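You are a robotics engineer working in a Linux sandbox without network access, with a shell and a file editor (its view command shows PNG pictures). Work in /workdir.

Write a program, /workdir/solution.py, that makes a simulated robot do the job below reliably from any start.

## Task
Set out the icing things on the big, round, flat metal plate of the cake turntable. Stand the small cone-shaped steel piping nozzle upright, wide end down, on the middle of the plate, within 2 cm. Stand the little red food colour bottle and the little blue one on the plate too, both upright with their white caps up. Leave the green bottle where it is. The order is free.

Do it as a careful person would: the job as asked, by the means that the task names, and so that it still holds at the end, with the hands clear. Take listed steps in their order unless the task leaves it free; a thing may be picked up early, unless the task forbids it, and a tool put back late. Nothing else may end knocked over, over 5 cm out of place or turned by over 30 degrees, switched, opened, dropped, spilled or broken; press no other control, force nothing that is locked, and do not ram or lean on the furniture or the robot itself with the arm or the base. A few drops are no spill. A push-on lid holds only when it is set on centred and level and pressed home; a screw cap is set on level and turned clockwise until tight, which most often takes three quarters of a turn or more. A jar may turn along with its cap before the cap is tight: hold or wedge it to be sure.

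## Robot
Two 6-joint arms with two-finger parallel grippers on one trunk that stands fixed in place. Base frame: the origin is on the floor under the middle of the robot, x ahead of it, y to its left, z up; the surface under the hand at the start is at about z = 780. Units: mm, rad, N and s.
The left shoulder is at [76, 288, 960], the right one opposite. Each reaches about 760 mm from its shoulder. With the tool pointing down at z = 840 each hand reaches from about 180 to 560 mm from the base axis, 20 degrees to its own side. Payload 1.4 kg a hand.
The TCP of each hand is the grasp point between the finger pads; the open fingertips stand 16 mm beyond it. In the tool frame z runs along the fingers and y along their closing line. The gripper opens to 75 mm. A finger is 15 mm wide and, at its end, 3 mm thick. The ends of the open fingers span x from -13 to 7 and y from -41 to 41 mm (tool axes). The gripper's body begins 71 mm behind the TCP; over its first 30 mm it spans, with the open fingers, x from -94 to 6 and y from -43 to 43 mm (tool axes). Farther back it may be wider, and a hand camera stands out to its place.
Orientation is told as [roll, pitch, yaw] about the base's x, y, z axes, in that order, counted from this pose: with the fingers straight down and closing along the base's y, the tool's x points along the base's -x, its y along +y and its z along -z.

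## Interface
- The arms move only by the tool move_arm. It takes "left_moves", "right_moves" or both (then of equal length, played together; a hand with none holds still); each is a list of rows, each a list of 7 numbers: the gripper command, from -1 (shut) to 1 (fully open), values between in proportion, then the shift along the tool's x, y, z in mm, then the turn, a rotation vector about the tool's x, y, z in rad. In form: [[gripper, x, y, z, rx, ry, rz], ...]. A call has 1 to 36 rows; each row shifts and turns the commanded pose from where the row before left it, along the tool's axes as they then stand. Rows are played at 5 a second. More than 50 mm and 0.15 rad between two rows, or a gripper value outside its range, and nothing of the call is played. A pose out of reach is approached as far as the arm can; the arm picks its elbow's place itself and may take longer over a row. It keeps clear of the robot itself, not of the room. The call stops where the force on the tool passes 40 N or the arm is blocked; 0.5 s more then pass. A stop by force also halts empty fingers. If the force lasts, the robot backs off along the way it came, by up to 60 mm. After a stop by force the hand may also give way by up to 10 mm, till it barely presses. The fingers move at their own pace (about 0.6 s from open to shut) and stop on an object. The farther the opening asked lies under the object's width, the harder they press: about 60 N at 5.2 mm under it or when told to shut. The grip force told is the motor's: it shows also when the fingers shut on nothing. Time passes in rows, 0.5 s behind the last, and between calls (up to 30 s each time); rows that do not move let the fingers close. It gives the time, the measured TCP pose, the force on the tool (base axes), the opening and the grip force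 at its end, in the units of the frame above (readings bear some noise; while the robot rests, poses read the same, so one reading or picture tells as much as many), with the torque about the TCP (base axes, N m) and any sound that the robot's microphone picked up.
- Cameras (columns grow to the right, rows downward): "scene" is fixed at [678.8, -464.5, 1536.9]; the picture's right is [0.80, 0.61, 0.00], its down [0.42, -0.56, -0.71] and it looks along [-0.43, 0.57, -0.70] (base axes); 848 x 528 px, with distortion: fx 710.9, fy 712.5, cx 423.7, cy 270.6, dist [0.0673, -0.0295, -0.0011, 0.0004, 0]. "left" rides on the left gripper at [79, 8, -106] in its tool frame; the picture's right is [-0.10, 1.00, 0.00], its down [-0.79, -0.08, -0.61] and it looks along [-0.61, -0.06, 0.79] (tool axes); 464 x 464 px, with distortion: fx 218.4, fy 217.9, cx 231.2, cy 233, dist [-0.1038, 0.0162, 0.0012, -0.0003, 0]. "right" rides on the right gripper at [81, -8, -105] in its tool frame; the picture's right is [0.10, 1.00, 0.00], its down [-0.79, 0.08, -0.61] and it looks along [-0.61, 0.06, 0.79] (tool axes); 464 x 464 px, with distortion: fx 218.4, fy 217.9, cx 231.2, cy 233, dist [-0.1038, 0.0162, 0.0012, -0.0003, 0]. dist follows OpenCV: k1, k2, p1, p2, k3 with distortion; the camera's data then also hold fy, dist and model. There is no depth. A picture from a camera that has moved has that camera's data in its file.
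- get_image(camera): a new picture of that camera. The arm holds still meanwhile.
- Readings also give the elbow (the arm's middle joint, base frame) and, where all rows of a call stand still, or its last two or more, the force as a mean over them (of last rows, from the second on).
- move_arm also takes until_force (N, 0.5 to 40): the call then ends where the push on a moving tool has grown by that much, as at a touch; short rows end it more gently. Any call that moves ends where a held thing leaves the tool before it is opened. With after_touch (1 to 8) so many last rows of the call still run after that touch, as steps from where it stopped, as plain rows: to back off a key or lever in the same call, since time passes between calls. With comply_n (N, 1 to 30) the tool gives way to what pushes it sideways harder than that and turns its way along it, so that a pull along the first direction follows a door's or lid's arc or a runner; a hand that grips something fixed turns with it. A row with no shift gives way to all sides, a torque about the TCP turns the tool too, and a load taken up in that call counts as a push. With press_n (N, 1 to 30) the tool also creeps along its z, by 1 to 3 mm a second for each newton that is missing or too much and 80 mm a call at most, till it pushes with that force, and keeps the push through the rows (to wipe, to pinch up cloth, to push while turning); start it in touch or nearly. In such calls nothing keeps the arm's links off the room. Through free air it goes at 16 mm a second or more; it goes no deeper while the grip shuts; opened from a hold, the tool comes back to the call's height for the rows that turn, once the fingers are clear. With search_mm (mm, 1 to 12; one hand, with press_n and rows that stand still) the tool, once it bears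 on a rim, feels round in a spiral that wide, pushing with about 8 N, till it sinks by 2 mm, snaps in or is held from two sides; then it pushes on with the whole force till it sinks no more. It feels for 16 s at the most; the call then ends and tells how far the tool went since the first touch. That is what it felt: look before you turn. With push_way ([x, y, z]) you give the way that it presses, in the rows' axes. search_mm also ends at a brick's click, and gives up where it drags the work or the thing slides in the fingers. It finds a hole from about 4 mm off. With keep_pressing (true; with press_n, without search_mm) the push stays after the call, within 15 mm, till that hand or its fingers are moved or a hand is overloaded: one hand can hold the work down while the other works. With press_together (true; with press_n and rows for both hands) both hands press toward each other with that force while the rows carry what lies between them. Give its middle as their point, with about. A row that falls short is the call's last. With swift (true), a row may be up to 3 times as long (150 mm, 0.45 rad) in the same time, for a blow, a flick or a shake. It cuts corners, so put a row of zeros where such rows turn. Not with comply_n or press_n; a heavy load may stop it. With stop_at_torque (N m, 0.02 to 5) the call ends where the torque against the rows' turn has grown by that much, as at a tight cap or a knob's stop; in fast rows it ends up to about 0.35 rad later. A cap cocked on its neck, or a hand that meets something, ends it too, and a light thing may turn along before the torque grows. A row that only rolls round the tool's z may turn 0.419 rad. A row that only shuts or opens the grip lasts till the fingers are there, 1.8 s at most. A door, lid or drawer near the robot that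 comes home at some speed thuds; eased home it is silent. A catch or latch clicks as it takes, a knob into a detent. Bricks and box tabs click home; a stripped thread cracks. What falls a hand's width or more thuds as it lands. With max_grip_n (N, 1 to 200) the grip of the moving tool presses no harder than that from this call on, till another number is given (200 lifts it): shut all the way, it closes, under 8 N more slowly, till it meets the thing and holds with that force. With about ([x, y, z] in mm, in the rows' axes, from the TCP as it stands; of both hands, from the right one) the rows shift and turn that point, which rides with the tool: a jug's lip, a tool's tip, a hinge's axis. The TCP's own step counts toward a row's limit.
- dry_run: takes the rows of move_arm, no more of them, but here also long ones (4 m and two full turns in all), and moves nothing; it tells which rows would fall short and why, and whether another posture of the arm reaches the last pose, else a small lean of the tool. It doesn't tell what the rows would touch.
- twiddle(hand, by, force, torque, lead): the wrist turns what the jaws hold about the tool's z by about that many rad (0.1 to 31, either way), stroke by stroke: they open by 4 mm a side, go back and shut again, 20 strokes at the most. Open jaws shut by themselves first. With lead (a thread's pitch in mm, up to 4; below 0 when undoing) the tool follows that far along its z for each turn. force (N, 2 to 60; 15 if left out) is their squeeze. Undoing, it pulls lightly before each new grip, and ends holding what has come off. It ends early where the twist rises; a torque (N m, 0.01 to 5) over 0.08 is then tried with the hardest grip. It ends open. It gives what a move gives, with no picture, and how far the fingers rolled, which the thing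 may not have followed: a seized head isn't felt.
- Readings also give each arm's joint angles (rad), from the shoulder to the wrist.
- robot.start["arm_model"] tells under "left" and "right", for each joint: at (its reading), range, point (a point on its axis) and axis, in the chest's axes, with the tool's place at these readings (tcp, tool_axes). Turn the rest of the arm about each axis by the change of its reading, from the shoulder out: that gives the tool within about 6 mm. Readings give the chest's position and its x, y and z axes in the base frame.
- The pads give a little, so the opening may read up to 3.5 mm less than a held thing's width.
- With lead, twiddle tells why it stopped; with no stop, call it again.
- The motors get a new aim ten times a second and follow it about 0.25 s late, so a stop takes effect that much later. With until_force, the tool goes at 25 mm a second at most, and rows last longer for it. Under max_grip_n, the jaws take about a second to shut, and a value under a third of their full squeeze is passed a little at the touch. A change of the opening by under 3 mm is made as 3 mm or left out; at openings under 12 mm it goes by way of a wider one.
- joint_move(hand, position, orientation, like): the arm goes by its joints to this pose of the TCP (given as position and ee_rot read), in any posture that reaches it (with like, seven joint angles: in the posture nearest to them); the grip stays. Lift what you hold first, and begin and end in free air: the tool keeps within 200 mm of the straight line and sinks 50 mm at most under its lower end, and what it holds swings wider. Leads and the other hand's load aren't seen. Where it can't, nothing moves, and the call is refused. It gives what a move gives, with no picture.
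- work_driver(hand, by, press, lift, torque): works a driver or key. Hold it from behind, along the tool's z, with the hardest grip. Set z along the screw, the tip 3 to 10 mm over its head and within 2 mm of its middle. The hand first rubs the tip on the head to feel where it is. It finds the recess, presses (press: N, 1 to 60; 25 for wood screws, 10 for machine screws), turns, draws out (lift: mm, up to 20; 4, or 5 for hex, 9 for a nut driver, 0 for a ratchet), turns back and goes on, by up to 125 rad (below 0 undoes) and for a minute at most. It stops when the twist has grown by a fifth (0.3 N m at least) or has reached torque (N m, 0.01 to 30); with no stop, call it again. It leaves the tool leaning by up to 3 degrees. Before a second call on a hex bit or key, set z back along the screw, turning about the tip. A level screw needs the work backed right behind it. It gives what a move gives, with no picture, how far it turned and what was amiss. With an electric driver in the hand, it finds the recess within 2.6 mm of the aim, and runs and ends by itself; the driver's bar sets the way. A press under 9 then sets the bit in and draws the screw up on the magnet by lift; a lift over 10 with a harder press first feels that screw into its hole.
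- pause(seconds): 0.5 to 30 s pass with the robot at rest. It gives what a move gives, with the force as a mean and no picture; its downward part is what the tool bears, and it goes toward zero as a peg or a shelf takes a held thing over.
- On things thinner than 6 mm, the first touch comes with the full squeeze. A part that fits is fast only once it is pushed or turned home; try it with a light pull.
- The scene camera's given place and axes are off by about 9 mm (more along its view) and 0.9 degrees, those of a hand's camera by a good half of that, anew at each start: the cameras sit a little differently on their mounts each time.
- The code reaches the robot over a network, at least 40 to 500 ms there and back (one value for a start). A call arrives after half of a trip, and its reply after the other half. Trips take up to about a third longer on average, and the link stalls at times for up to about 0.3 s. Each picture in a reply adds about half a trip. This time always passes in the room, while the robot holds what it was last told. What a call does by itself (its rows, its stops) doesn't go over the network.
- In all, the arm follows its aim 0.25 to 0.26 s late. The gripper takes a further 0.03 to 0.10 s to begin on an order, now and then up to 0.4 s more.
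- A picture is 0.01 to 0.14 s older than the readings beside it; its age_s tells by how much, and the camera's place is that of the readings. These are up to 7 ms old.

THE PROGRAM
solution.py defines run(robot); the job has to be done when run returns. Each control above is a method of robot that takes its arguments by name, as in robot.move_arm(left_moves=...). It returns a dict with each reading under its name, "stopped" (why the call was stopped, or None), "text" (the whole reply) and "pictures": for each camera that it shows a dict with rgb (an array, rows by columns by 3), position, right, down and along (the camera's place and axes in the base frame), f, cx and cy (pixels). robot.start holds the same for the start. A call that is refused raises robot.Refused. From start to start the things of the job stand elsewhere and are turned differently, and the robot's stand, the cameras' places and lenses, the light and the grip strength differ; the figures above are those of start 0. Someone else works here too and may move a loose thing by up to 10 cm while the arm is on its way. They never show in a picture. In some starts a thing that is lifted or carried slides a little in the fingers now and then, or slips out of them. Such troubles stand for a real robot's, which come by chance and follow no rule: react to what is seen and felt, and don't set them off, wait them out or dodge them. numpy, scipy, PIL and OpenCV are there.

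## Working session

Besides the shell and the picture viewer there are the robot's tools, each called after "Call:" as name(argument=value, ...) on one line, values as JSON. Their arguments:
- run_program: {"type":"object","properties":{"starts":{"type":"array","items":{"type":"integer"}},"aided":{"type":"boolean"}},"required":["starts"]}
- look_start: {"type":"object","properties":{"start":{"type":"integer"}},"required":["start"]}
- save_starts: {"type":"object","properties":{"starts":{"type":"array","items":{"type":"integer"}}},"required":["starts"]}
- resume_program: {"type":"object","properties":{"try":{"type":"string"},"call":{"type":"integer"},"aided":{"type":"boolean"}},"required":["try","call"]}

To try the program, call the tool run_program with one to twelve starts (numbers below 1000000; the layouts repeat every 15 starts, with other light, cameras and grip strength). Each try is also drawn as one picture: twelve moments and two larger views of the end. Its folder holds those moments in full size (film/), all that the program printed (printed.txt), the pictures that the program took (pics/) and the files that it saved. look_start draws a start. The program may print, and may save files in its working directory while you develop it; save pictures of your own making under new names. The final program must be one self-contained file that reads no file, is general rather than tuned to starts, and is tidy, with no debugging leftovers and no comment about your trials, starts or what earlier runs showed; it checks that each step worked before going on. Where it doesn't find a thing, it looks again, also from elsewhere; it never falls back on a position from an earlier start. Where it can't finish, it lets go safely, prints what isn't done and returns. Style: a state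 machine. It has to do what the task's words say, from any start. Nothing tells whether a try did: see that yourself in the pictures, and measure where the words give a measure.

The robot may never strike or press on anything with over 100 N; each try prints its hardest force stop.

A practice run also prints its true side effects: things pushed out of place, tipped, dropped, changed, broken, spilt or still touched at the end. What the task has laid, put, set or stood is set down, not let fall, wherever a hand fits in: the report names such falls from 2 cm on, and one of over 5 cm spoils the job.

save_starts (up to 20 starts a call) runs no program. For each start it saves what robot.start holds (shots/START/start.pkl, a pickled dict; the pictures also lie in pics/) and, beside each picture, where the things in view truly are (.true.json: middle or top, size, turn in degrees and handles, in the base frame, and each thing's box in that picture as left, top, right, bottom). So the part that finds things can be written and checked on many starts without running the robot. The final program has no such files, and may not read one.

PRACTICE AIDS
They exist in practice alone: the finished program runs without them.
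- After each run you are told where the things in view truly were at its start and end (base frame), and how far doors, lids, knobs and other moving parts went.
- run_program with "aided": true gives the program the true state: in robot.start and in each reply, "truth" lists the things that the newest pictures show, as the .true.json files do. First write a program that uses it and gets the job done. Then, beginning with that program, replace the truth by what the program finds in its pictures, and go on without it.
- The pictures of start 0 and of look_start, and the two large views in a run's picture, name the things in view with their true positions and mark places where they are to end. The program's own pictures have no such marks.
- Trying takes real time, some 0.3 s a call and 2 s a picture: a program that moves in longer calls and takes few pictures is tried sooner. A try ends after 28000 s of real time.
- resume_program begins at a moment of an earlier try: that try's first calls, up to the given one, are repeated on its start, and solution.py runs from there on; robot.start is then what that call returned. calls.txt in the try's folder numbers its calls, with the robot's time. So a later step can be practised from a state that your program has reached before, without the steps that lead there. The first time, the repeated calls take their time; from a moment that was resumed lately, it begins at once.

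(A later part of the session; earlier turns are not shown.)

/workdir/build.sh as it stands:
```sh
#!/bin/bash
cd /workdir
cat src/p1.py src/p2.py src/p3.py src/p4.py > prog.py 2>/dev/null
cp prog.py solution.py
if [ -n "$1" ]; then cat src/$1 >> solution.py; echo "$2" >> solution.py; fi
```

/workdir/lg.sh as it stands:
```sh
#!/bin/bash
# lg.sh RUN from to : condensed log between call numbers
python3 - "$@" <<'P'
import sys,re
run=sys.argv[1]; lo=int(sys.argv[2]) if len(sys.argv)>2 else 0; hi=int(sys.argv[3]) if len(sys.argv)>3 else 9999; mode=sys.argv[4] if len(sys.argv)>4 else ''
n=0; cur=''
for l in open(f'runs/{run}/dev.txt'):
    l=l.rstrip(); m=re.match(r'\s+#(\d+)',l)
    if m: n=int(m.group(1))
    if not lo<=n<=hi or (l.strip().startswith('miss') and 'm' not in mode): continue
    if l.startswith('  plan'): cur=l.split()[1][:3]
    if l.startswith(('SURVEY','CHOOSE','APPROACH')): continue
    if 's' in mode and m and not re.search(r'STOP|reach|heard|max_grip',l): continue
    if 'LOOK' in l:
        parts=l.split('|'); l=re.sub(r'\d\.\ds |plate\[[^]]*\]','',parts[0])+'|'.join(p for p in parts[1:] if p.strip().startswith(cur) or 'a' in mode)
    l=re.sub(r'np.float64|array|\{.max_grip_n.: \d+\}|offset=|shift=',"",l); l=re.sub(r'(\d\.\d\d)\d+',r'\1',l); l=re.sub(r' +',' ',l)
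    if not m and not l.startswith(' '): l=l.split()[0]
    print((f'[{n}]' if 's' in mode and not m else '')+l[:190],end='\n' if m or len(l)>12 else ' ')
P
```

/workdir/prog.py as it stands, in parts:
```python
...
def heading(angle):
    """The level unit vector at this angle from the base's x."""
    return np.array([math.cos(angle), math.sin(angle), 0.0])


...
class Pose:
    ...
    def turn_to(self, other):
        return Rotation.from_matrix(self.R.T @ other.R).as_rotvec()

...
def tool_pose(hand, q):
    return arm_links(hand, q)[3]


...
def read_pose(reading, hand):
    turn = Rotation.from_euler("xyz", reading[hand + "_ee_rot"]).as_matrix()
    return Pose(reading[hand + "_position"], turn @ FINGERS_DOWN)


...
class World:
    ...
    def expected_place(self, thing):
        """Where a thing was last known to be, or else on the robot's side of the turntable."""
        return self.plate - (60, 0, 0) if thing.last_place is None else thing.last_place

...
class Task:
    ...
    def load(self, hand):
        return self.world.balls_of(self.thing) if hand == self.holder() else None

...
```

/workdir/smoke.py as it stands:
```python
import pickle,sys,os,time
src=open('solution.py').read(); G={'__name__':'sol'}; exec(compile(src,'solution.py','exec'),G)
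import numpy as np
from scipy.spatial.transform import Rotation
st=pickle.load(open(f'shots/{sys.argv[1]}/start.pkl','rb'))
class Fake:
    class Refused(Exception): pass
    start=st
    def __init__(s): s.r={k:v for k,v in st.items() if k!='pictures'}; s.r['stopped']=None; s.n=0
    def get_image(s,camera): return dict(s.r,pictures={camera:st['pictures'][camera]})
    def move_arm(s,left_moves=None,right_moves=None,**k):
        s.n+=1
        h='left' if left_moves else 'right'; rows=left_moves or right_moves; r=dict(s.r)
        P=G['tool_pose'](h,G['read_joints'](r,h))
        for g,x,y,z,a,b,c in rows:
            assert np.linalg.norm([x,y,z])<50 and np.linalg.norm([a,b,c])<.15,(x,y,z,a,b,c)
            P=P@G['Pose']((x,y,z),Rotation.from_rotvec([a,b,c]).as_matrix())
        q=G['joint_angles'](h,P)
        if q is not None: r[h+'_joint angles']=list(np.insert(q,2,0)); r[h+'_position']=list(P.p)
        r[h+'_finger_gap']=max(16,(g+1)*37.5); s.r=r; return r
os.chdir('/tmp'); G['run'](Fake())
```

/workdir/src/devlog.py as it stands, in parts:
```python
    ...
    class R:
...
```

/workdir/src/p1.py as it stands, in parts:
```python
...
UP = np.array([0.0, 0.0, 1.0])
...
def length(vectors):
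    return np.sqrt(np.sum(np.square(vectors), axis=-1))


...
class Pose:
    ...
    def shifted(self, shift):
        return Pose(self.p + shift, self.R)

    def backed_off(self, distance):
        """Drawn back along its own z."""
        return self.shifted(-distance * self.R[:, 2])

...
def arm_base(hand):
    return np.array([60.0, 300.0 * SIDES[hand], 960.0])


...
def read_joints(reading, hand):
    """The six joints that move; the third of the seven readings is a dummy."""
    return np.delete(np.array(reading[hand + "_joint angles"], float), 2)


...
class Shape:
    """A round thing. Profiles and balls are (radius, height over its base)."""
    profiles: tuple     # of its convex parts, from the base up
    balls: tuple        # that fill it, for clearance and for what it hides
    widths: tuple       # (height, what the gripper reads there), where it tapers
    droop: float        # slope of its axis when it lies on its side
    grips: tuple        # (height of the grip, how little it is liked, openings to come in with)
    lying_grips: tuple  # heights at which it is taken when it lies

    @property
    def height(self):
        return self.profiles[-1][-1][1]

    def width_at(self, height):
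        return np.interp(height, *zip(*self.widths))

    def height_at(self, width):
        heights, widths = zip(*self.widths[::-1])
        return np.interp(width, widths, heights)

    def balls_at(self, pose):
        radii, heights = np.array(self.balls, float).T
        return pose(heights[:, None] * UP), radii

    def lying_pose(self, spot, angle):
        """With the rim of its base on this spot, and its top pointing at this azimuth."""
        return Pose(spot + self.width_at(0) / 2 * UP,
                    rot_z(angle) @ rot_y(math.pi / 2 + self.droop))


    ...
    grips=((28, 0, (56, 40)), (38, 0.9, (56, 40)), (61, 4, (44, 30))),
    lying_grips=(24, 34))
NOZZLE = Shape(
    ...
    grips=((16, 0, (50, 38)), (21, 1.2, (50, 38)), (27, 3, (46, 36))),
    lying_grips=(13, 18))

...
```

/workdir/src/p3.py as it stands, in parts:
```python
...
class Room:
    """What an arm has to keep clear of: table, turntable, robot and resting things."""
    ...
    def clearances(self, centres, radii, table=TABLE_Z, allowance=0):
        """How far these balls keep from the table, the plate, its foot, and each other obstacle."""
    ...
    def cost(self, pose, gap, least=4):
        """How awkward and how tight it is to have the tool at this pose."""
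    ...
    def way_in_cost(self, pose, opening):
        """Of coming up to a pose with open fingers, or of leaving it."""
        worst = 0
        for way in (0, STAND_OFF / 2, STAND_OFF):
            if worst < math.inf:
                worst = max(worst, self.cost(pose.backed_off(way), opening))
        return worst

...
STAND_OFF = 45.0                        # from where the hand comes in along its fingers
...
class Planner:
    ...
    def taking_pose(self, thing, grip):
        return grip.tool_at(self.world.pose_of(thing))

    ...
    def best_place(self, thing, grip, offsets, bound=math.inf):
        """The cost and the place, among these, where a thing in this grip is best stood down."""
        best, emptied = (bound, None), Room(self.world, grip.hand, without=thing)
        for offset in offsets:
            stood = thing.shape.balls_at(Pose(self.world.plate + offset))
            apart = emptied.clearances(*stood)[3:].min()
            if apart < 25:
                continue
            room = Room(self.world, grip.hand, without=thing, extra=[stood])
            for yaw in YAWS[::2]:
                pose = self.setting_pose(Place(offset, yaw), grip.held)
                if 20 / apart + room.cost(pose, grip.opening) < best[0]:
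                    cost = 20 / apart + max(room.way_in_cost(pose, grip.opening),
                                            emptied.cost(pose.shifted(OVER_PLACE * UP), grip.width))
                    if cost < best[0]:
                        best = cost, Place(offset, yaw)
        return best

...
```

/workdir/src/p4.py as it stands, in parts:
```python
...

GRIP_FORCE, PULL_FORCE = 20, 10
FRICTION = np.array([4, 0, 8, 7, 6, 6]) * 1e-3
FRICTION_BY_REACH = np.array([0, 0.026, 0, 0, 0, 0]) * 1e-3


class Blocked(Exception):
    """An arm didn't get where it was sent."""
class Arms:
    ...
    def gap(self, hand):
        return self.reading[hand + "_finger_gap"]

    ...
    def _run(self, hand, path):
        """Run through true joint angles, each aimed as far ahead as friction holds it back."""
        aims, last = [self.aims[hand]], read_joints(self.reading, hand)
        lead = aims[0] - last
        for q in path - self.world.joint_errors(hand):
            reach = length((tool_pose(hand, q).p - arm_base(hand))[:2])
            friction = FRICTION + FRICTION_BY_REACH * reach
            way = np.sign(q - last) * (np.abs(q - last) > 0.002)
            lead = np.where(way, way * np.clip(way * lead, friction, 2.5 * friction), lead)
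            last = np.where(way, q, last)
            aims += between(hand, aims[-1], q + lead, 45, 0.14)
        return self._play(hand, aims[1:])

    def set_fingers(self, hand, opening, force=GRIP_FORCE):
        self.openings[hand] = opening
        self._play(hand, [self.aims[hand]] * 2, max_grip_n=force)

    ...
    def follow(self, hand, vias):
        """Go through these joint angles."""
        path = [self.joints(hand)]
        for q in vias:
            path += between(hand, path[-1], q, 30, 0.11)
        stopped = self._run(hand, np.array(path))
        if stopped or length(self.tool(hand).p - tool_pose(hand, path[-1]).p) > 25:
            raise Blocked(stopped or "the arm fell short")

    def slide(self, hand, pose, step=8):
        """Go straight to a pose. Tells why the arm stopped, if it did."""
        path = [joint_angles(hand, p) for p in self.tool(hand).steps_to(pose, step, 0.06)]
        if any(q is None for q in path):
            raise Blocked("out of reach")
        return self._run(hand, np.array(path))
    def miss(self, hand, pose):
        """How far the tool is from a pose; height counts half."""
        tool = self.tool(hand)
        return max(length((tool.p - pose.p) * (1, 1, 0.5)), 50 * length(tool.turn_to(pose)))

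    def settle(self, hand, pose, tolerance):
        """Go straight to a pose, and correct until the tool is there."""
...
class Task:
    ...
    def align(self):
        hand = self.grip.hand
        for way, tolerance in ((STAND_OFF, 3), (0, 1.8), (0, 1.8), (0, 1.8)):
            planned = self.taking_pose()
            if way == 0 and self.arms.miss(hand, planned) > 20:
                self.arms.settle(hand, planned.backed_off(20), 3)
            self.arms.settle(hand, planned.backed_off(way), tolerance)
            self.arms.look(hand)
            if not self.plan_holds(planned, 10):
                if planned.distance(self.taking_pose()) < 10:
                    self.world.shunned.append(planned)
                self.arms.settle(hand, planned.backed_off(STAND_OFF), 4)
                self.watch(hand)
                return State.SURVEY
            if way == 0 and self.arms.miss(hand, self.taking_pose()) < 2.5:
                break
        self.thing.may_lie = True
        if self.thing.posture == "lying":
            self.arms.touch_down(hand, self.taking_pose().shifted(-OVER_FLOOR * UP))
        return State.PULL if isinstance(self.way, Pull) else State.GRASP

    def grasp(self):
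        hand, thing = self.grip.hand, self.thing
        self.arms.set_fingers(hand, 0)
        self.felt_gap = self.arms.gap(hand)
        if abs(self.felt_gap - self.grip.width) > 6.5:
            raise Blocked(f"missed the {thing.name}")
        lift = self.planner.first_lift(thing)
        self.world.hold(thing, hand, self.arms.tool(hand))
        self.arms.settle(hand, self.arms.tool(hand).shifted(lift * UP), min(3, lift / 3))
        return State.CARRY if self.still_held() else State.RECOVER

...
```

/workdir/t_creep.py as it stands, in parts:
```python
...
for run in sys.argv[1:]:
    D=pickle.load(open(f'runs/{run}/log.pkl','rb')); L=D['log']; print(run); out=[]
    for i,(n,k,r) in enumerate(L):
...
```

```bash
cd /workdir && ./lg.sh 015_start34 131 153 m; python3 - <<'E'
import pickle
from prog import *
np.set_printoptions(suppress=True,precision=3,linewidth=200)
D=pickle.load(open('runs/015_start34/log.pkl','rb')); L=D['log']
for i,hand,a0,q0,aims,q1,s in D['aims']:
    if 135<i<154:
        print(i,'aim',aims[-1],'q',q1,'d',(tool_pose(hand,q1).p-tool_pose(hand,aims[-1]).p).round(1), s, [ (k,v) for k,v in L[i][2].items() if k not in('pictures','truth','text','stopped','clock') and not k.startswith(('left_','right_','chest','left joints allow'))])
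E
```

```text
 #131 t364 l rows1 g0.33 pos[520.8 242.3 890.2] F[-8. 4.2 -0.2] gap50.0 gf0.1
GRASP  #132 t366 l rows2 g-1.00 pos[521.8 242.6 889.8] F[-2.4 1.7 0.6] gap14.3 gf18.5
 #133 t368 l rows2 g-1.00 pos[522.7 241.6 914.9] F[-4.5 3.7 -1.7] gap14.3 gf18.8 T[529. 255. 907.] 102
 miss [ 1. -0.9 11.6] lag [ -5. -35. 46. -47. -10. -59.]
 #134 t368 l rows2 g-1.00 pos[522.3 242.2 909.7] F[2.2 0.7 0.7] gap14.3 gf18.4 T[528. 256. 902.] 102
 miss [ 0.3 -0.6 5.9] lag [ -6. -38. 56. -55. -10. -61.]
 #135 t369 l rows1 g-1.00 pos[520.3 243.2 908.1] F[ 2.1 -0.5 -0.1] gap14.3 gf18.5 T[526. 256. 900.] 101
 miss [-1.6 0.2 4.1] lag [ -6. -38. 49. -49. -10. -54.]
CARRY  #136 t377 l rows34 g-1.00 pos[451.2 231.4 953.4] F[ 0. -0.9 1.8] gap13.9 gf17.1 T[464. 227. 931.] 3
 miss [-2.2 -4.1 -4.6] lag [-46. 16. -13. 12. -89. -25.]
 #137 t378 l rows4 g-1.00 pos[448.6 232.8 920. ] F[-0.1 0.7 3.5] gap13.9 gf16.8 T[461. 228. 897.] 4
 miss [-4.7 -2.9 -7.5] lag [-47. 19. -19. 10. -89. -30.]
 #138 t379 l rows2 g-1.00 pos[452. 232.1 920.5] F[-6. -0.2 0.3] gap13.9 gf17.4 T[464. 227. 898.] 4
 miss [-1.6 -3.4 -7.6] lag [-45. 8. -36. 34. -83. -32.]
 #139 t380 l rows2 g-1.00 pos[452.3 232.4 926.8] F[ 0.6 0. -3.8] gap13.9 gf16.9 T[465. 228. 904.] 4
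 miss [-1. -2.8 -1. ] lag [-48. -0. -35. 32. -94. -32.]
SET_DOWN  #140 LOOK left [0.74, 0.86] err[-9.9 7.4] pip+6 he [ 24.5 20.9 -109.1] err[-9.5 9.7 -0.5] tilt4
 #141 t382 l rows3 g-1.00 pos[451.3 232.6 921.6] F[-0.4 0. 2.3] gap13.9 gf17.0 T[466. 227. 900.] 5
 miss [-3.5 -2.5 -6.3] lag [-47. 11. -16. 13. -96. -19.]
 #142 t383 l rows1 g-1.00 pos[452.7 233.1 922.5] F[-2.7 -0.9 -0.1] gap13.9 gf16.9 T[468. 228. 901.] 5
 miss [-2.2 -2.3 -5.5] lag [-47. 11. -33. 24. -93. -21.]
 #143 t383 l rows1 g-1.00 pos[453.6 233.6 923.5] F[-2.8 -1.2 0.4] gap13.9 gf17.0 T[469. 228. 902.] 5
 miss [-1.2 -1.5 -4.4] lag [-45. 11. -34. 28. -93. -21.]
 #144 t385 l rows3 g-1.00 pos[454.3 232.8 917. ] F[0.4 0.2 2.9] gap13.9 gf16.8 T[470. 228. 896.] 5
 miss [-0.2 -2.3 1.2] lag [-49. 20. -13. 27. -98. -21.]
 #145 t386 l rows2 g-1.00 pos[457.6 233. 916.5] F[-3.9 -1.2 3.1] gap13.8 gf16.3 T[474. 227. 895.] 2
 miss [ 2.8 -2.6 3.2] lag [-47. 23. -23. 51. -91. -19.]
 #146 t386 l rows1 g-1.00 pos[458.6 229.5 917.5] F[ 3.9 0.9 -1.3] gap13.8 gf16.6 T[475. 227. 896.] 2
RELEASE  #147 t388 l rows2 g0.33 pos[456.3 229.5 915.2] F[ 1. 0.2 -0.3] gap49.8 gf0.0
 #148 t389 l rows6 g0.33 pos[413.7 239.6 923.7] F[ 2.7 -1.1 -0.6] gap49.8 gf0.1
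 miss [-2.3 -4. -5.4] lag [ -63. -15. -6. 30. -109. -30.]
 #149 t390 l rows1 g0.33 pos[413.2 240.5 926.1] F[ 2.9 -2.1 -3.5] gap49.8 gf0.1
 miss [-3.3 -3. -3.3] lag [ -58. -3. -22. 14. -101. -21.]
 #150 t391 l rows1 g0.33 pos[417.1 239.8 929.8] F[-2.6 -0.9 2.2] gap49.8 gf0.0
 miss [ 1.3 -3.8 0.6] lag [ -60. 7. -29. 21. -102. -21.]
 #151 t392 l rows1 g0.33 pos[415.8 239.6 928.6] F[ 1.9 0.9 -3.3] gap49.8 gf0.1
 miss [-0.1 -4.1 -0.5] lag [ -62. -5. -27. 26. -104. -21.]
 #152 t393 l rows1 g0.33 pos[414.7 239.2 926.5] F[-1.9 -0.3 0.7] gap49.8 gf0.2
 miss [-1.1 -4.4 -2.7] lag [ -63. 12. -27. 19. -104. -21.]
 #153 t393 l rows1 g0.33 pos[414.9 239.4 924.9] F[-3.4 1.1 -0.3] gap49.8 gf0.1
 miss [-1.5 -4.3 -4.5] lag [ -62. 10. -27. 19. -102. -21.]
136 aim [ 0.015 -0.12   2.478 -0.339  1.166 -0.189] q [ 0.061 -0.136  2.491 -0.351  1.255 -0.164] d [-0.6 -4.9  0.9] None []
137 aim [ 0.011 -0.03   2.548 -0.494  1.161 -0.21 ] q [ 0.058 -0.049  2.567 -0.504  1.25  -0.18 ] d [-2.6 -5.4 -0.3] None []
138 aim [ 0.011 -0.027  2.521 -0.476  1.161 -0.21 ] q [ 0.056 -0.035  2.557 -0.51   1.244 -0.178] d [-5.2 -5.8 -6.3] None []
139 aim [ 0.011 -0.056  2.52  -0.469  1.161 -0.21 ] q [ 0.059 -0.056  2.555 -0.501  1.255 -0.178] d [-4.8 -5.2 -9.7] None []
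141 aim [-0.007  0.011  2.647 -0.767  1.127 -0.148] q [ 0.04   0.     2.663 -0.78   1.223 -0.129] d [-0.8 -4.2 -1.2] None []
142 aim [-0.007  0.011  2.623 -0.747  1.127 -0.169] q [ 0.04   0.     2.656 -0.771  1.22  -0.148] d [-5.  -4.8 -5.2] None []
143 aim [-0.007  0.011  2.619 -0.743  1.127 -0.169] q [ 0.038  0.     2.653 -0.771  1.22  -0.148] d [-4.5 -4.1 -4.5] None []
144 aim [-0.007  0.064  2.666 -0.839  1.127 -0.169] q [ 0.042  0.044  2.679 -0.866  1.225 -0.148] d [ 2.  -4.9  6.6] None []
145 aim [-0.007  0.086  2.649 -0.832  1.127 -0.169] q [ 0.04   0.063  2.672 -0.883  1.218 -0.15 ] d [ 1.5 -5.2  9.5] None []
146 aim [ 0.04   0.063  2.672 -0.883  1.218 -0.15 ] q [ 0.079  0.058  2.677 -0.897  1.297 -0.138] d [ 1.4 -3.6  2.1] None []
147 aim [ 0.04   0.063  2.672 -0.883  1.218 -0.15 ] q [ 0.079  0.059  2.686 -0.901  1.295 -0.138] d [-1.  -3.7 -0.7] None []
148 aim [ 0.017 -0.191  2.821 -0.766  1.231 -0.168] q [ 0.08  -0.176  2.827 -0.796  1.34  -0.138] d [ 1.8 -6.1 -2.3] None []
149 aim [ 0.017 -0.195  2.805 -0.766  1.231 -0.171] q [ 0.075 -0.192  2.827 -0.78   1.332 -0.15 ] d [-4.  -5.1 -7.9] None []
150 aim [ 0.017 -0.171  2.793 -0.791  1.231 -0.171] q [ 0.077 -0.178  2.822 -0.812  1.333 -0.15 ] d [-5.  -5.9 -5.5] None []
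151 aim [ 0.017 -0.19   2.793 -0.766  1.231 -0.171] q [ 0.079 -0.185  2.82  -0.792  1.335 -0.15 ] d [-4.3 -6.2 -7.9] None []
152 aim [ 0.017 -0.171  2.793 -0.766  1.231 -0.171] q [ 0.08  -0.183  2.82  -0.785  1.335 -0.15 ] d [-4.7 -6.5 -3.7] None []
153 aim [ 0.017 -0.168  2.793 -0.765  1.231 -0.171] q [ 0.079 -0.178  2.82  -0.784  1.333 -0.15 ] d [-4.7 -6.5 -4.3] None []
```

```bash
cd /workdir && ./lg.sh 015_start34 115 131 m; python3 - <<'E'
import pickle
from prog import *
np.set_printoptions(suppress=True,precision=3,linewidth=200)
D=pickle.load(open('runs/015_start34/log.pkl','rb')); L=D['log']
for i,hand,a0,q0,aims,q1,s in D['aims']:
    if 127<i<134 or 43<i<49:
        A,Q=tool_pose(hand,aims[-1]),tool_pose(hand,q1)
        print(i,len(aims),((aims[-1]-q1)*1000).round(),'d',(Q.p-A.p).round(1), A.turn_to(Q), [ (k,v) for k,v in L[i][2].items() if k not in('pictures','truth','text','stopped','clock') and not k.startswith(('left_','right_','chest','left joints allow'))])
print(L[132][2]['text'][:1500])
E
```

```text
 #115 LOOK left [0.96, 0.69, 0.75, 0.8] err[-9.9 7.5] red+11 ly [285.7 247.4 127.1] err[-11.6 4.9 -0.5] tilt90 | gre+27 st [644.8 -0.6 0. ] err[-5.2 7.4 0. ] tilt0 | pip+1 ly [527.5 278.7 25
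 #116 LOOK scene [0.92, 0.8, 0.67] err[-10. 7.5] red+12 ly [285.6 247.5 127.1] err[-11.7 5. -0.5] tilt90 | gre+28 st [644.6 -0.5 0. ] err[-5.4 7.5 0. ] tilt0 | pip-1 ly [527.5 278.7 252.5]
 #117 t347 l rows26 g0.33 pos[471.8 245.9 974.1] F[ 4.9 -0.7 1.1] gap50.0 gf0.0
 miss [-3.5 -2.4 0.6] lag [-20. -10. -1. -10. -40. -40.]
 #118 LOOK left [0.84, 0.87, 0.66] err[-9.8 7.4] gre+29 st [645.1 -0.5 0. ] err[-4.9 7.5 0. ] tilt0 | pip+2 ly [527.2 278.7 253.3] err[-9.8 8.7 0.3] tilt100
 plan piping nozzle lying left h23 op50 pitch -0.60 spin 0 -> Place(([0., 0., 0.]), yaw=(5.86))
 #119 t354 l rows25 g0.33 pos[518.3 217. 923.7] F[-10.1 6.5 -1. ] gap50.0 gf0.1
 miss [-1.6 -2.1 -2.3] lag [ -2. -34. 59. -55. 3. -62.]
 #120 LOOK left [0.93, 0.75] err[-9.8 7.4] pip+3 ly [527. 278.8 254.7] err[-9.5 8.7 0.3] tilt100
 #121 t355 l rows2 g0.33 pos[519.7 216.6 931.4] F[ 7.5 -3.5 0.9] gap50.0 gf0.0
 miss [ 0.6 -0.5 4.1] lag [ -5. -50. 69. -55. -11. -52.]
ALIGN  #122 LOOK left [0.93, 0.75] err[-9.8 7.4] pip+4 ly [527. 278.9 255.2] err[-9.4 8.7 0.3] tilt100
 #123 t357 l rows4 g0.33 pos[522.3 229.5 911.6] F[ 3.3 -2.1 1. ] gap50.0 gf0.0
 miss [-0.7 -1.6 5.3] lag [ -8. -53. 79. -71. -12. -68.]
 #124 t357 l rows1 g0.33 pos[522.7 230.5 910.3] F[ 3. -2.1 -0.4] gap50.0 gf0.1
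 miss [-0.9 -1.2 3.5] lag [-11. -53. 73. -66. -12. -64.]
 #125 t359 l rows3 g0.33 pos[524.6 244.7 890.7] F[-0.6 -0.1 -1.1] gap50.0 gf0.0
 miss [-2. 1.7 0.3] lag [ -9. -52. 56. -58. 2. -58.]
 #126 t359 l rows1 g0.33 pos[525.1 244.9 890.6] F[ 5.1 -3. 0. ] gap50.0 gf0.1
 miss [-1.2 2.2 0.2] lag [ -5. -48. 48. -45. -9. -58.]
 #127 t360 l rows1 g0.33 pos[524.6 242.7 890.3] F[ 8.2 -3.3 -0.1] gap50.0 gf0.2
 miss [-1.7 0.1 0.2] lag [ 2. -48. 48. -47. -13. -56.]
 #128 LOOK left [0.95, 0.78] err[-9.8 7.3] pip+5 ly [527. 278.9 255.4] err[-9.3 7.6 0.3] tilt100
 #129 t361 l rows2 g0.33 pos[525.6 240.6 890.3] F[ 4.3 -1.4 0.8] gap50.0 gf0.0
 miss [-0.5 -1.1 3.9] lag [ -1. -43. 55. -50. -17. -58.]
 #130 t363 l rows3 g0.33 pos[524.5 242.5 889.8] F[ 8.6 -4.7 2. ] gap50.0 gf0.3
 miss [-1.9 1.2 6.4] lag [ -3. -37. 55. -62. -18. -58.]
 #131 t364 l rows1 g0.33 pos[520.8 242.3 890.2] F[-8. 4.2 -0.2] gap50.0 gf0.1
GRASP 44 3 [-13.  13.  24.   7. -38. -12.] d [ 8.  -6.4 16.6] [-0.03   0.049 -0.024] []
45 1 [ -4.   2.   2.  -6.  -7. -11.] d [-0.8 -0.2  1.8] [ 0.002  0.006 -0.007] []
46 2 [ -7.  -3.  11. -11. -15. -13.] d [ 0.3 -1.4  3. ] [ 0.003  0.013 -0.006] []
47 2 [ -6.  -3.   5.  -9. -14. -11.] d [-0.7 -0.3  1.4] [ 0.007  0.011 -0.002] []
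48 6 [ -7. -32.  -1.  -2.  -1. -11.] d [ -2.6  -1.1 -12.1] [ 0.025 -0.007  0.015] []
129 2 [ -1. -43.  55. -50. -17. -58.] d [-1.   1.8 -2.9] [ 0.029  0.022 -0.037] []
130 3 [ -3. -37.  55. -62. -18. -58.] d [-2.7  1.5 -0.3] [ 0.032  0.024 -0.032] []
131 1 [ -4. -16.  28. -37.  -1. -49.] d [-3.6 -0.7  0.3] [ 0.018  0.005 -0.032] []
132 2 [ -4. -30.  46. -49. -10. -57.] d [-2.6 -0.1 -0.3] [ 0.023  0.016 -0.036] []
133 2 [ -5. -35.  46. -47. -10. -59.] d [-3.  -0.5 -2.1] [ 0.025  0.016 -0.035] []
clock: 366.5
left_position: [521.8, 242.6, 889.8]
left_ee_rot: [0.054, 0.586, -1.737]
left_force: [-2.4, 1.7, 0.6]
left_mean force: [-1.32, 0.9, 0.74]
left_torque: [-0.01, -0.01, -0.03]
left_finger_gap: 14.3
left_gripper_force: 18.5
left_joint angles: [0.4, 0.906, 0.0, 1.087, 1.241, 2.152, -1.325]
left_elbow: [269.8, 211.2, 1123.0]
right_position: [283.8, -399.1, 1012.5]
right_ee_rot: [-0.036, -0.367, 0.644]
right_force: [-0.1, -0.3, 0.6]
right_mean force: [0.09, -0.07, 0.01]
right_torque: [0.02, -0.02, -0.04]
right_finger_gap: 75.0
right_gripper_force: 0.1
right_joint angles: [-0.475, -0.202, 0.0, 1.864, 1.279, 1.26, -1.079]
right_elbow: [31.0, -284.9, 1218.9]
left joints allow a turn about the tool's z of: [0.698, -3.491]
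chest position: [0.1, 0.0, 960.1]
chest axes: [[1.0, 0.0, 0.0], [0.0, 1.0, 0.0], [0.0, 0.0, 1.0]]
```

```bash
cd /workdir && cat > t_sync.py <<'E'
import pickle,sys
from prog import *
np.set_printoptions(suppress=True,precision=0,linewidth=200)
for run in sys.argv[1:]:
    D=pickle.load(open(f'runs/{run}/log.pkl','rb')); L=D['log']; print(run); prev={}
    o=[]
    for i,hand,a0,q0,aims,q1,s in D['aims']:
        A,Q=tool_pose(hand,aims[-1]),tool_pose(hand,q1)
        e=A.R@A.turn_to(Q)*1000
        if len(aims)>9 or s: o.append(f"#{i}{hand[0]}{len(aims)}{'S' if s else ''}{e}{(Q.p-A.p)}".replace(' ',',').replace('.','').replace(',,',',').replace('[,','[').replace(',,',','))
    print(' '.join(o))
E
python3 t_sync.py 015_start34 014_start34 014_start42
```

```text
015_start34
#1l11[20,11,12][0,-2,-6] #3l11[7,-5,-1][3,-5,1] #5l14[6,9,3][-1,0,-5] #9l20[23,17,8][-1,-3,-10] #24l16[15,12,16][-2,-1,-6] #33l10[13,24,5][0,-3,-8] #65l11[15,-0,2][-1,-2,-2] #78l10[10,10,43][-1,-3,-6] #117l26[21,18,34][-3,-3,-5] #119l25[-1,-4,50][-2,-1,-0] #136l34[16,-6,45][-1,-5,1] #155l36[19,5,34][-7,-14,-3] #216l2S[-7,33,47][-11,-14,-7] #218l6S[-1,-3,-4][1,4,-8] #222l39[-4,2,-3][-1,-1,-1] #248l42[-9,-15,-12][2,-5,3] #272l49[-7,-3,5][1,-2,5] #283l16[-9,-6,-7][2,-4,5] #287l21[2,-9,-2][3,-0,1]
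014_start34
#1r11[-7,3,2][3,-1,2] #2l15[-5,1,-5][-3,-4,3] #10l19[1,12,-0][1,-1,-5] #12l16[-6,-2,-11][4,-2,-0] #14l11[-6,-1,-5][-1,1,7] #16l18[3,12,-1][1,-1,-3] #18l12[-6,-7,-7][-1,1,2] #20l13[-3,21,6][-1,-1,-5] #26l12[-3,14,-7][-0,-1,-6] #28l11[-0,1,6][4,-1,-3] #30l31[-4,9,9][-1,-0,-3] #42l18[3,-6,-12][-1,-2,2] #48l17[10,10,-4][1,0,-3] #50l26[-8,7,11][-0,-0,-3] #60l23[2,-2,-10][-0,1,1] #66l20[8,3,-4][0,1,0] #68l17[-10,12,4][-4,3,1] #78l14[7,23,3][-5,-1,-8] #84l10[-13,-3,-6][-1,2,5] #86l20[6,5,1][-2,-1,-4] #149l16[-4,5,2][-1,-3,-4] #159l35[-2,15,-7][-2,0,-2] #318l21[2,-3,1][-4,-0,-0] #320l21[-12,-3,-6][-2,1,3] #322l22[1,2,-4][2,2,-1]
014_start42
#1r11[-9,2,-1][2,0,1] #2l30[-2,9,7][0,-0,-0] #26l19[-5,-4,-6][-0,-1,1] #36l22[4,8,-6][1,0,-1] #37r19[7,-3,-1][2,-2,4] #46r10[3,-3,-5][2,-3,3] #54r16[-4,-1,-1][1,-2,1] #55l28[-13,3,8][-1,0,2] #68l39[3,-1,-3][-2,-0,2] #79l13[-3,-9,-1][-1,2,3] #93l32[1,-8,4][-0,-0,2] #107l15[10,3,1][3,3,-0]
```

```bash
cd /workdir && cat > src/exp1.py <<'E'

def run(robot):
    def show(tag):
        r = robot.get_image(camera='left'); T = [x for x in r['truth'] if x['name'] == 'piping nozzle']
        print(tag, 'gap', R['left_finger_gap'], 'gf', R['left_gripper_force'], R['left_position'], [(t['centre'], t['tilt']) for t in T])
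    R = robot.pause(seconds=0.5); show('start')
    for f in (5, 10, 20):
        R = robot.move_arm(left_moves=[[-1, 0, 0, 0, 0, 0, 0]] * 2, max_grip_n=f); show(f)
    up = list(map(float, 10 * read_pose(R, 'left').R[2]))
    R = robot.move_arm(left_moves=[[-1, *up, 0, 0, 0]] * 3); show('lift')
    R = robot.pause(seconds=5); show('wait')
E
./build.sh exp1.py; sed -n 133,137p runs/015_start34/calls.txt
```

```text
133 238.2 s move_arm
134 239.4 s move_arm
135 240.2 s move_arm
136 243.6 s move_arm
137 245.1 s move_arm
```

Call:
resume_program(try="015_start34", call=135, aided=true)

```text
start 34: the program ran to its end; ended at 254 s after 12 calls; force stops 0; side effects: piping nozzle tipped; food colour tipped; food colour tipped; piping nozzle is still touched; food colour was dropped, not set down; food colour was dropped, not set down; picture: runs/016_start34/film.png
truly, at the start (base frame, mm): piping nozzle middle [333.0, 144.0, 801.0], turned -73.0 degrees; cake turntable plate top top [470.0, 232.0, 874.0], turned 90.0 degrees; food colour bottle middle [342.0, 216.0, 817.0], turned 110.0 degrees; food colour bottle middle [554.0, -6.0, 817.0], turned -51.0 degrees; oil dish middle [370.0, -410.0, 798.0], turned 90.0 degrees; small baking tin middle [590.0, -410.0, 787.0], turned 90.0 degrees; cake turntable plate middle [470.0, 232.0, 868.0], turned to -0.0 degrees (shut 0.0, open 360.0); cake turntable middle [470.0, 232.0, 820.0], turned -90.0 degrees; pastry brush middle [750.0, -250.0, 785.0], turned 90.0 degrees; food colour bottle middle [650.0, -8.0, 817.0], turned 90.0 degrees; dumpling wrapper press middle [495.0, 550.0, 808.0], turned -90.0 degrees
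truly, at the end (base frame, mm): piping nozzle middle [473.0, 182.0, 906.0], turned 116.0 degrees; cake turntable plate top top [470.0, 232.0, 874.0], turned 92.0 degrees; food colour bottle middle [275.0, 272.0, 793.0], turned -143.0 degrees; food colour bottle middle [602.0, 117.0, 793.0], turned -85.0 degrees; cake turntable plate middle [470.0, 232.0, 868.0], turned to 2.1 degrees (shut 0.0, open 360.0); cake turntable middle [470.0, 232.0, 820.0], turned -90.0 degrees; oil dish middle [370.0, -410.0, 798.0], turned 90.0 degrees; food colour bottle middle [650.0, -8.0, 817.0], turned 90.0 degrees; lid middle [770.0, 82.0, 950.0], turned 90.0 degrees; chocolate sauce bottle middle [770.0, 82.0, 859.0], turned 90.0 degrees; small baking tin middle [590.0, -410.0, 787.0], turned 90.0 degrees; dumpling wrapper press middle [495.0, 550.0, 808.0], turned -90.0 degrees; dumpling wrapper press lever middle [641.0, 550.0, 948.0], turned to 100.0 degrees (shut 0.0, open 100.0)
truly, parts that move: cake turntable plate turns from 0 (shut) to 360 (open) degrees: -0 at the start, -0.8 to 15.1 on the way, 2.1 at the end; dumpling wrapper press lever turns from 0 (shut) to 100 (open) degrees: 100 at the start, 100 to 100 on the way, 100 at the end
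start gap 50.0 gf 0.5 [459.3, 165.4, 892.8] [([468.0, 175.0, 881.0], 100)]
5 gap 17.2 gf 3.5 [459.4, 165.5, 892.9] [([471.0, 178.0, 883.0], 100)]
10 gap 13.8 gf 11.8 [459.4, 165.5, 892.9] [([475.0, 181.0, 888.0], 98)]
20 gap 13.3 gf 19.7 [459.3, 165.2, 892.9] [([475.0, 181.0, 888.0], 98)]
lift gap 13.3 gf 20.0 [457.5, 167.1, 910.8] [([473.0, 182.0, 905.0], 98)]
wait gap 13.3 gf 20.3 [457.8, 167.3, 911.1] [([473.0, 182.0, 906.0], 98)]
```

```bash
cd /workdir && for r in 009_start3 009_start5 010_start0 010_start1 010_start14 010_start4 014_start30 014_start42 014_start34; do echo "== $r"; awk '/plan piping/{p=$0} /^GRASP piping/{print p; g=1; n=0} g&&/#/{ if ($0 ~ /LOOK/) { if (match($0,/pip[+-][0-9]+ [hs][et] [^|]*/)) print "    ", $1, substr($0,RSTART,RLENGTH) } else if (n<2 || $0 ~ /g0\./) {match($0,/pos.*/); print "    ", $1, substr($0,RSTART,100)}; n++ } /^(RELEASE|RECOVER)/{g=0}' runs/$r/dev.txt | sed 's/ -> .*//; s/  */ /g' | cut -c1-150; done
```

```text
== 009_start3
 plan piping nozzle left h27 op46 pitch 0.70 spin 306
 #10 pos[450.4 -62.1 812.8] F[-1.8 2.6 1.4] gap15.5 gf15.8 
 #11 pos[450.1 -61.2 825. ] F[ 3.8 -3.1 -2.9] gap15.5 gf15.8 
 #12 pip+7 he [ 16.3 26.3 -139.6] err[2.7 0.5 1.4] tilt1
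 #14 pip+8 he [ 26.4 26.6 -131.1] err[ 6.7 -2.4 -0.9] tilt5
 #19 pip+9 he [ 26.8 25.9 -130.6] err[ 6.7 -1.8 -0.9] tilt3
== 009_start5
 plan piping nozzle left h27 op46 pitch 0.30 spin 354
 #15 pos[372.7 -17.7 811.4] F[-1.3 1.8 0. ] gap18.0 gf16.7 
 #16 pos[371.1 -15.4 823.1] F[-0.8 -0.3 -2.4] gap18.0 gf16.0 
 #18 pip+7 he [ 5.4 32.1 -162.5] err[11.7 -0.8 -0.6] tilt1
 #20 pip+8 he [ 5.4 31.9 -162.7] err[13.9 -1. -1.2] tilt1
 #23 pip+9 he [ 5.5 31.6 -163. ] err[15.1 -2.2 2. ] tilt1
== 010_start0
 plan piping nozzle left h27 op46 pitch 0.70 spin 318
 #13 pos[327. 168.8 814.1] F[ 0.3 -0.6 0.9] gap16.3 gf16.6 
 #14 pos[326.7 169.2 828.1] F[ 0.9 -1. -5.5] gap16.3 gf16.4 T[330. 170. 815.] 1
 #17 pip+6 he [ 13.5 27.4 -139.8] err[-3.3 0.8 0.9] tilt1
== 010_start1
 plan piping nozzle right h27 op46 pitch -0.70 spin 156
 #23 pos[404.4 50.1 822.7] F[ 0.2 1.4 -0.1] gap14.1 gf17.0 
 #24 pos[402.4 49.2 835.2] F[-0.1 1.2 -1.6] gap14.1 gf16.2 T[411. 35. 814.] 2
 #28 pip+7 he [-19.7 28.5 143. ] err[ 1.6 -6.1 4.6] tilt3
== 010_start14
 plan piping nozzle right h27 op46 pitch -0.20 spin 174
 #51 pos[298.7 121.5 817.7] F[0.9 2.5 0.7] gap16.1 gf19.7 
 #52 pos[299.2 120.8 829.5] F[-1.6 -3.7 -1.9] gap16.1 gf19.4 T[303. 108. 813.] 2
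 #56 pip+5 he [ -7.6 37.5 173.1] err[-7.3 -0.8 -3.6] tilt3
 plan piping nozzle left h27 op46 pitch 0.10 spin 288
 #73 pos[334.3 -93.7 816.3] F[-1.1 2.3 1.2] gap16.1 gf19.7 
 #74 pos[332.7 -91.3 826.3] F[ 1.9 -2. -2.3] gap16.1 gf19.9 T[335. -79. 810.] 1
 #78 pip+6 he [ -0.1 30.3 -174.4] err[-7.5 -1.8 1.7] tilt1
== 010_start4
 plan piping nozzle left h27 op46 pitch -0.20 spin 228
 #25 pos[328.5 130.1 815.2] F[ 1. -0.2 -0.4] gap14.5 gf17.1 
 #26 pos[328.3 130.1 828.3] F[ 0.5 0.8 -3.8] gap14.5 gf17.8 T[335. 143. 814.] 1
== 014_start30
 plan piping nozzle standing left h16 op50 pitch 0.80 spin 312
 #11 pos[331.6 169.7 806.7] F[-1.4 0.6 1.5] gap18.5 gf18.0 
 #12 pos[330.8 169.2 820. ] F[ 2.7 -0.1 -4.5] gap18.5 gf18.0 T[332. 173. 814.] 0
 plan piping nozzle standing left h16 op50 pitch 0.80 spin 306
 #28 pos[332.2 173.3 806.6] F[-1.2 1.5 0.6] gap18.8 gf16.2 
 #29 pos[332.4 173.6 819.8] F[ 0. -0.4 -4.9] gap18.8 gf15.4 T[334. 175. 814.] 0
 #32 pip+6 he [ 12.3 17.6 -134.5] err[-2.9 1.9 0.3] tilt0
== 014_start42
 plan piping nozzle standing left h16 op50 pitch -0.40 spin 210
 #9 pos[327.3 165.4 804. ] F[-1.2 -0.6 1.4] gap19.0 gf18.9 
 #10 pos[327.9 165.8 817.1] F[-0.1 0. -3. ] gap19.0 gf18.6 T[331. 162. 814.] 1
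 plan piping nozzle standing left h16 op50 pitch -0.30 spin 210
 #24 pos[317.3 171.3 804.1] F[-1.2 0.5 0.2] gap18.8 gf18.3 
 #25 pos[317.9 170.5 816.9] F[-0.1 -0.3 -3. ] gap18.8 gf18.4 T[320. 165. 814.] 1
 #28 pip+6 he [ -6.4 21.1 162.8] err[-3.5 -5.7 3.1] tilt0
== 014_start34
 plan piping nozzle standing left h16 op50 pitch -0.20 spin 234
 #40 pos[328.1 134.2 799.6] F[-1.3 -0.1 2. ] gap19.4 gf18.1 
 #41 pos[327.6 134.8 812.6] F[ 0.9 -2.3 -2.7] gap19.4 gf18.0 T[332. 144. 814.] 0
```

```bash
cd /workdir && cat > src/exp1.py <<'E'

def run(robot):
    def show(tag):
        r = robot.get_image(camera='left'); T = [x for x in r['truth'] if x['name'] == 'piping nozzle']
        print(tag, 'gap', R['left_finger_gap'], 'gf', R['left_gripper_force'], R['left_position'], [(t['centre'], t['tilt']) for t in T])
    R = robot.pause(seconds=0.5); g = 50 / 37.5 - 1
    def go(v, g, n=1, **k): return robot.move_arm(left_moves=[[g, *map(float, np.array(v) @ read_pose(R, 'left').R), 0, 0, 0]] * n, **k)
    R = go((0, 0, 12), g); R = go(13 * heading(0.68), g); R = go((0, 0, -9), g, 2); show('shifted')
    for f in (20,):
        R = go((0, 0, 0), -1, 2, max_grip_n=f); show(f)
    R = go((0, 0, 15), -1, 3); show('lift')
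E
./build.sh exp1.py
```

```text
(no output)
```

Call:
resume_program(try="015_start34", call=135, aided=true)

```text
start 34: the program ran to its end; ended at 249 s after 9 calls; force stops 0; side effects: piping nozzle tipped; food colour tipped; food colour tipped; piping nozzle is still touched; food colour was dropped, not set down; food colour was dropped, not set down; picture: runs/017_start34/film.png
truly, at the start (base frame, mm): piping nozzle middle [333.0, 144.0, 801.0], turned -73.0 degrees; cake turntable plate top top [470.0, 232.0, 874.0], turned 90.0 degrees; food colour bottle middle [342.0, 216.0, 817.0], turned 110.0 degrees; food colour bottle middle [554.0, -6.0, 817.0], turned -51.0 degrees; oil dish middle [370.0, -410.0, 798.0], turned 90.0 degrees; small baking tin middle [590.0, -410.0, 787.0], turned 90.0 degrees; cake turntable plate middle [470.0, 232.0, 868.0], turned to -0.0 degrees (shut 0.0, open 360.0); cake turntable middle [470.0, 232.0, 820.0], turned -90.0 degrees; pastry brush middle [750.0, -250.0, 785.0], turned 90.0 degrees; food colour bottle middle [650.0, -8.0, 817.0], turned 90.0 degrees; dumpling wrapper press middle [495.0, 550.0, 808.0], turned -90.0 degrees
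truly, at the end (base frame, mm): piping nozzle middle [484.0, 188.0, 912.0], turned 29.0 degrees; cake turntable plate top top [470.0, 232.0, 874.0], turned 102.0 degrees; food colour bottle middle [275.0, 272.0, 793.0], turned -143.0 degrees; food colour bottle middle [602.0, 117.0, 793.0], turned -85.0 degrees; cake turntable plate middle [470.0, 232.0, 868.0], turned to 11.9 degrees (shut 0.0, open 360.0); cake turntable middle [470.0, 232.0, 820.0], turned -90.0 degrees; oil dish middle [370.0, -410.0, 798.0], turned 90.0 degrees; food colour bottle middle [650.0, -8.0, 817.0], turned 90.0 degrees; lid middle [770.0, 82.0, 950.0], turned 90.0 degrees; chocolate sauce bottle middle [770.0, 82.0, 859.0], turned 90.0 degrees; small baking tin middle [590.0, -410.0, 787.0], turned 90.0 degrees; dumpling wrapper press middle [495.0, 550.0, 808.0], turned -90.0 degrees; dumpling wrapper press lever middle [641.0, 550.0, 948.0], turned to 100.0 degrees (shut 0.0, open 100.0)
truly, parts that move: cake turntable plate turns from 0 (shut) to 360 (open) degrees: -0 at the start, -0 to 12.9 on the way, 11.9 at the end; dumpling wrapper press lever turns from 0 (shut) to 100 (open) degrees: 100 at the start, 100 to 100 on the way, 100 at the end
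shifted gap 50.0 gf 0.1 [472.8, 169.2, 893.0] [([472.0, 175.0, 881.0], 100)]
20 gap 12.7 gf 16.8 [473.4, 172.2, 892.7] [([489.0, 187.0, 882.0], 102)]
lift gap 12.7 gf 16.9 [468.5, 173.4, 923.1] [([484.0, 188.0, 912.0], 100)]
```

```bash
cd /workdir && python3 - <<'E'
def rep(a,b):
    global s
    assert s.count(a)==1,(s.count(a),a)
    s=s.replace(a,b)
s=open('src/p1.py').read()
rep("""    lying_grips: tuple  # heights at which it is taken when it lies
""","""    lying_grips: tuple  # heights at which it is taken when it lies
    lying_force: float  # of that grip; a lying cone shoots out of a hard one
""")
rep("    lying_grips=(24, 34))","    lying_grips=(24, 34),\n    lying_force=20)")
rep("    lying_grips=(13, 18))","    lying_grips=(11, 15),\n    lying_force=7)")
open('src/p1.py','w').write(s)

s=open('src/p4.py').read()
rep("GRIP_FORCE, PULL_FORCE = 20, 10\n","GRIP_FORCE, PULL_FORCE = 20, 7\n")
rep("""FRICTION = np.array([4, 0, 8, 7, 6, 6]) * 1e-3
FRICTION_BY_REACH = np.array([0, 0.026, 0, 0, 0, 0]) * 1e-3

""","""

def lag_range(hand, q):
    \"\"\"The least and the most by which friction holds each joint back behind its aim.\"\"\"
    reach = length((tool_pose(hand, q).p - arm_base(hand))[:2])
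    least = np.array([4, 0.026 * reach, 8, 7, 6, 6]) * 1e-3
    return least, 2.5 * least

""")
rep("""            reach = length((tool_pose(hand, q).p - arm_base(hand))[:2])
            friction = FRICTION + FRICTION_BY_REACH * reach
""","")
rep("np.clip(way * lead, friction, 2.5 * friction)","np.clip(way * lead, *lag_range(hand, q))")
rep('''        """Go through these joint angles."""''','''        """Go through these joint angles, in free air."""''')
rep("""            raise Blocked(stopped or "the arm fell short")

    def slide""","""            raise Blocked(stopped or "the arm fell short")
        # Rows are relative, so the aim is only reckoned; it can't be far from a free arm.
        q = read_joints(self.reading, hand)
        _, most = lag_range(hand, q)
        self.aims[hand] = np.clip(self.aims[hand], q - 1.2 * most, q + 1.2 * most)

    def slide""")
rep("""        hand = self.grip.hand
        for way, tolerance in ((STAND_OFF, 3), (0, 1.8), (0, 1.8), (0, 1.8)):
            planned = self.taking_pose()
            if way == 0 and self.arms.miss(hand, planned) > 20:
                self.arms.settle(hand, planned.backed_off(20), 3)
            self.arms.settle(hand, planned.backed_off(way), tolerance)
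""","""        hand, lying = self.grip.hand, self.thing.posture == "lying"
        hover = 6 * lying * UP      # fingertips that rub on the plate would turn it
        for way, tolerance in ((STAND_OFF, 3), (0, 1.8), (0, 1.8), (0, 1.8)):
            planned = self.taking_pose()
            if way == 0 and self.arms.miss(hand, planned) > 20:
                self.arms.settle(hand, planned.shifted(hover).backed_off(20), 3)
            self.arms.settle(hand, planned.shifted(hover).backed_off(way), tolerance)
""")
rep("self.arms.miss(hand, self.taking_pose()) < 2.5","self.arms.miss(hand, self.taking_pose().shifted(hover)) < 2.5")
rep("""        if self.thing.posture == "lying":
            self.arms.touch_down""","""        if lying:
            self.arms.touch_down""")
rep("""        self.arms.set_fingers(hand, 0)
        self.felt_gap = self.arms.gap(hand)
        if abs(self.felt_gap - self.grip.width) > 6.5:
            raise Blocked(f"missed the {thing.name}")
""","""        force = thing.shape.lying_force if thing.posture == "lying" else GRIP_FORCE
        self.arms.set_fingers(hand, 0, force)
        if not 0.5 * self.grip.width < self.arms.gap(hand) < self.grip.width + 6.5:
            raise Blocked(f"missed the {thing.name}")
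        self.felt_gap = max(self.arms.gap(hand), self.grip.width - 2)
""")
open('src/p4.py','w').write(s)

s=open('src/p3.py').read()
rep("""            apart = emptied.clearances(*stood)[3:].min()
            if apart < 25:
                continue
""","""            apart = emptied.clearances(*stood)[3:].min()
            if apart < 25:
                continue
            dislike = 20 / apart + length(self.world.plate + offset - thing.last_place) / 250
""")
rep("if 20 / apart + room.cost(pose, grip.opening) < best[0]:","if dislike + room.cost(pose, grip.opening) < best[0]:")
rep("""                    cost = 20 / apart + max(room.way_in_cost(pose, grip.opening),
                                            emptied""","""                    cost = dislike + max(room.way_in_cost(pose, grip.opening),
                                         emptied""")
rep("self.world.plate + offset - thing.last_place","self.world.plate + offset - origin")
rep("""        best, emptied = (bound, None), Room(self.world, grip.hand, without=thing)
""","""        best, emptied = (bound, None), Room(self.world, grip.hand, without=thing)
        origin = self.world.expected_place(thing)
""")
open('src/p3.py','w').write(s)
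E
./build.sh devlog.py && timeout 200 python3 smoke.py 3 | tail -3
```

```text
not done: the red bottle hasn't been stood in its place
not done: the blue bottle hasn't been stood in its place
states 233 pics 212 real 131 []
```

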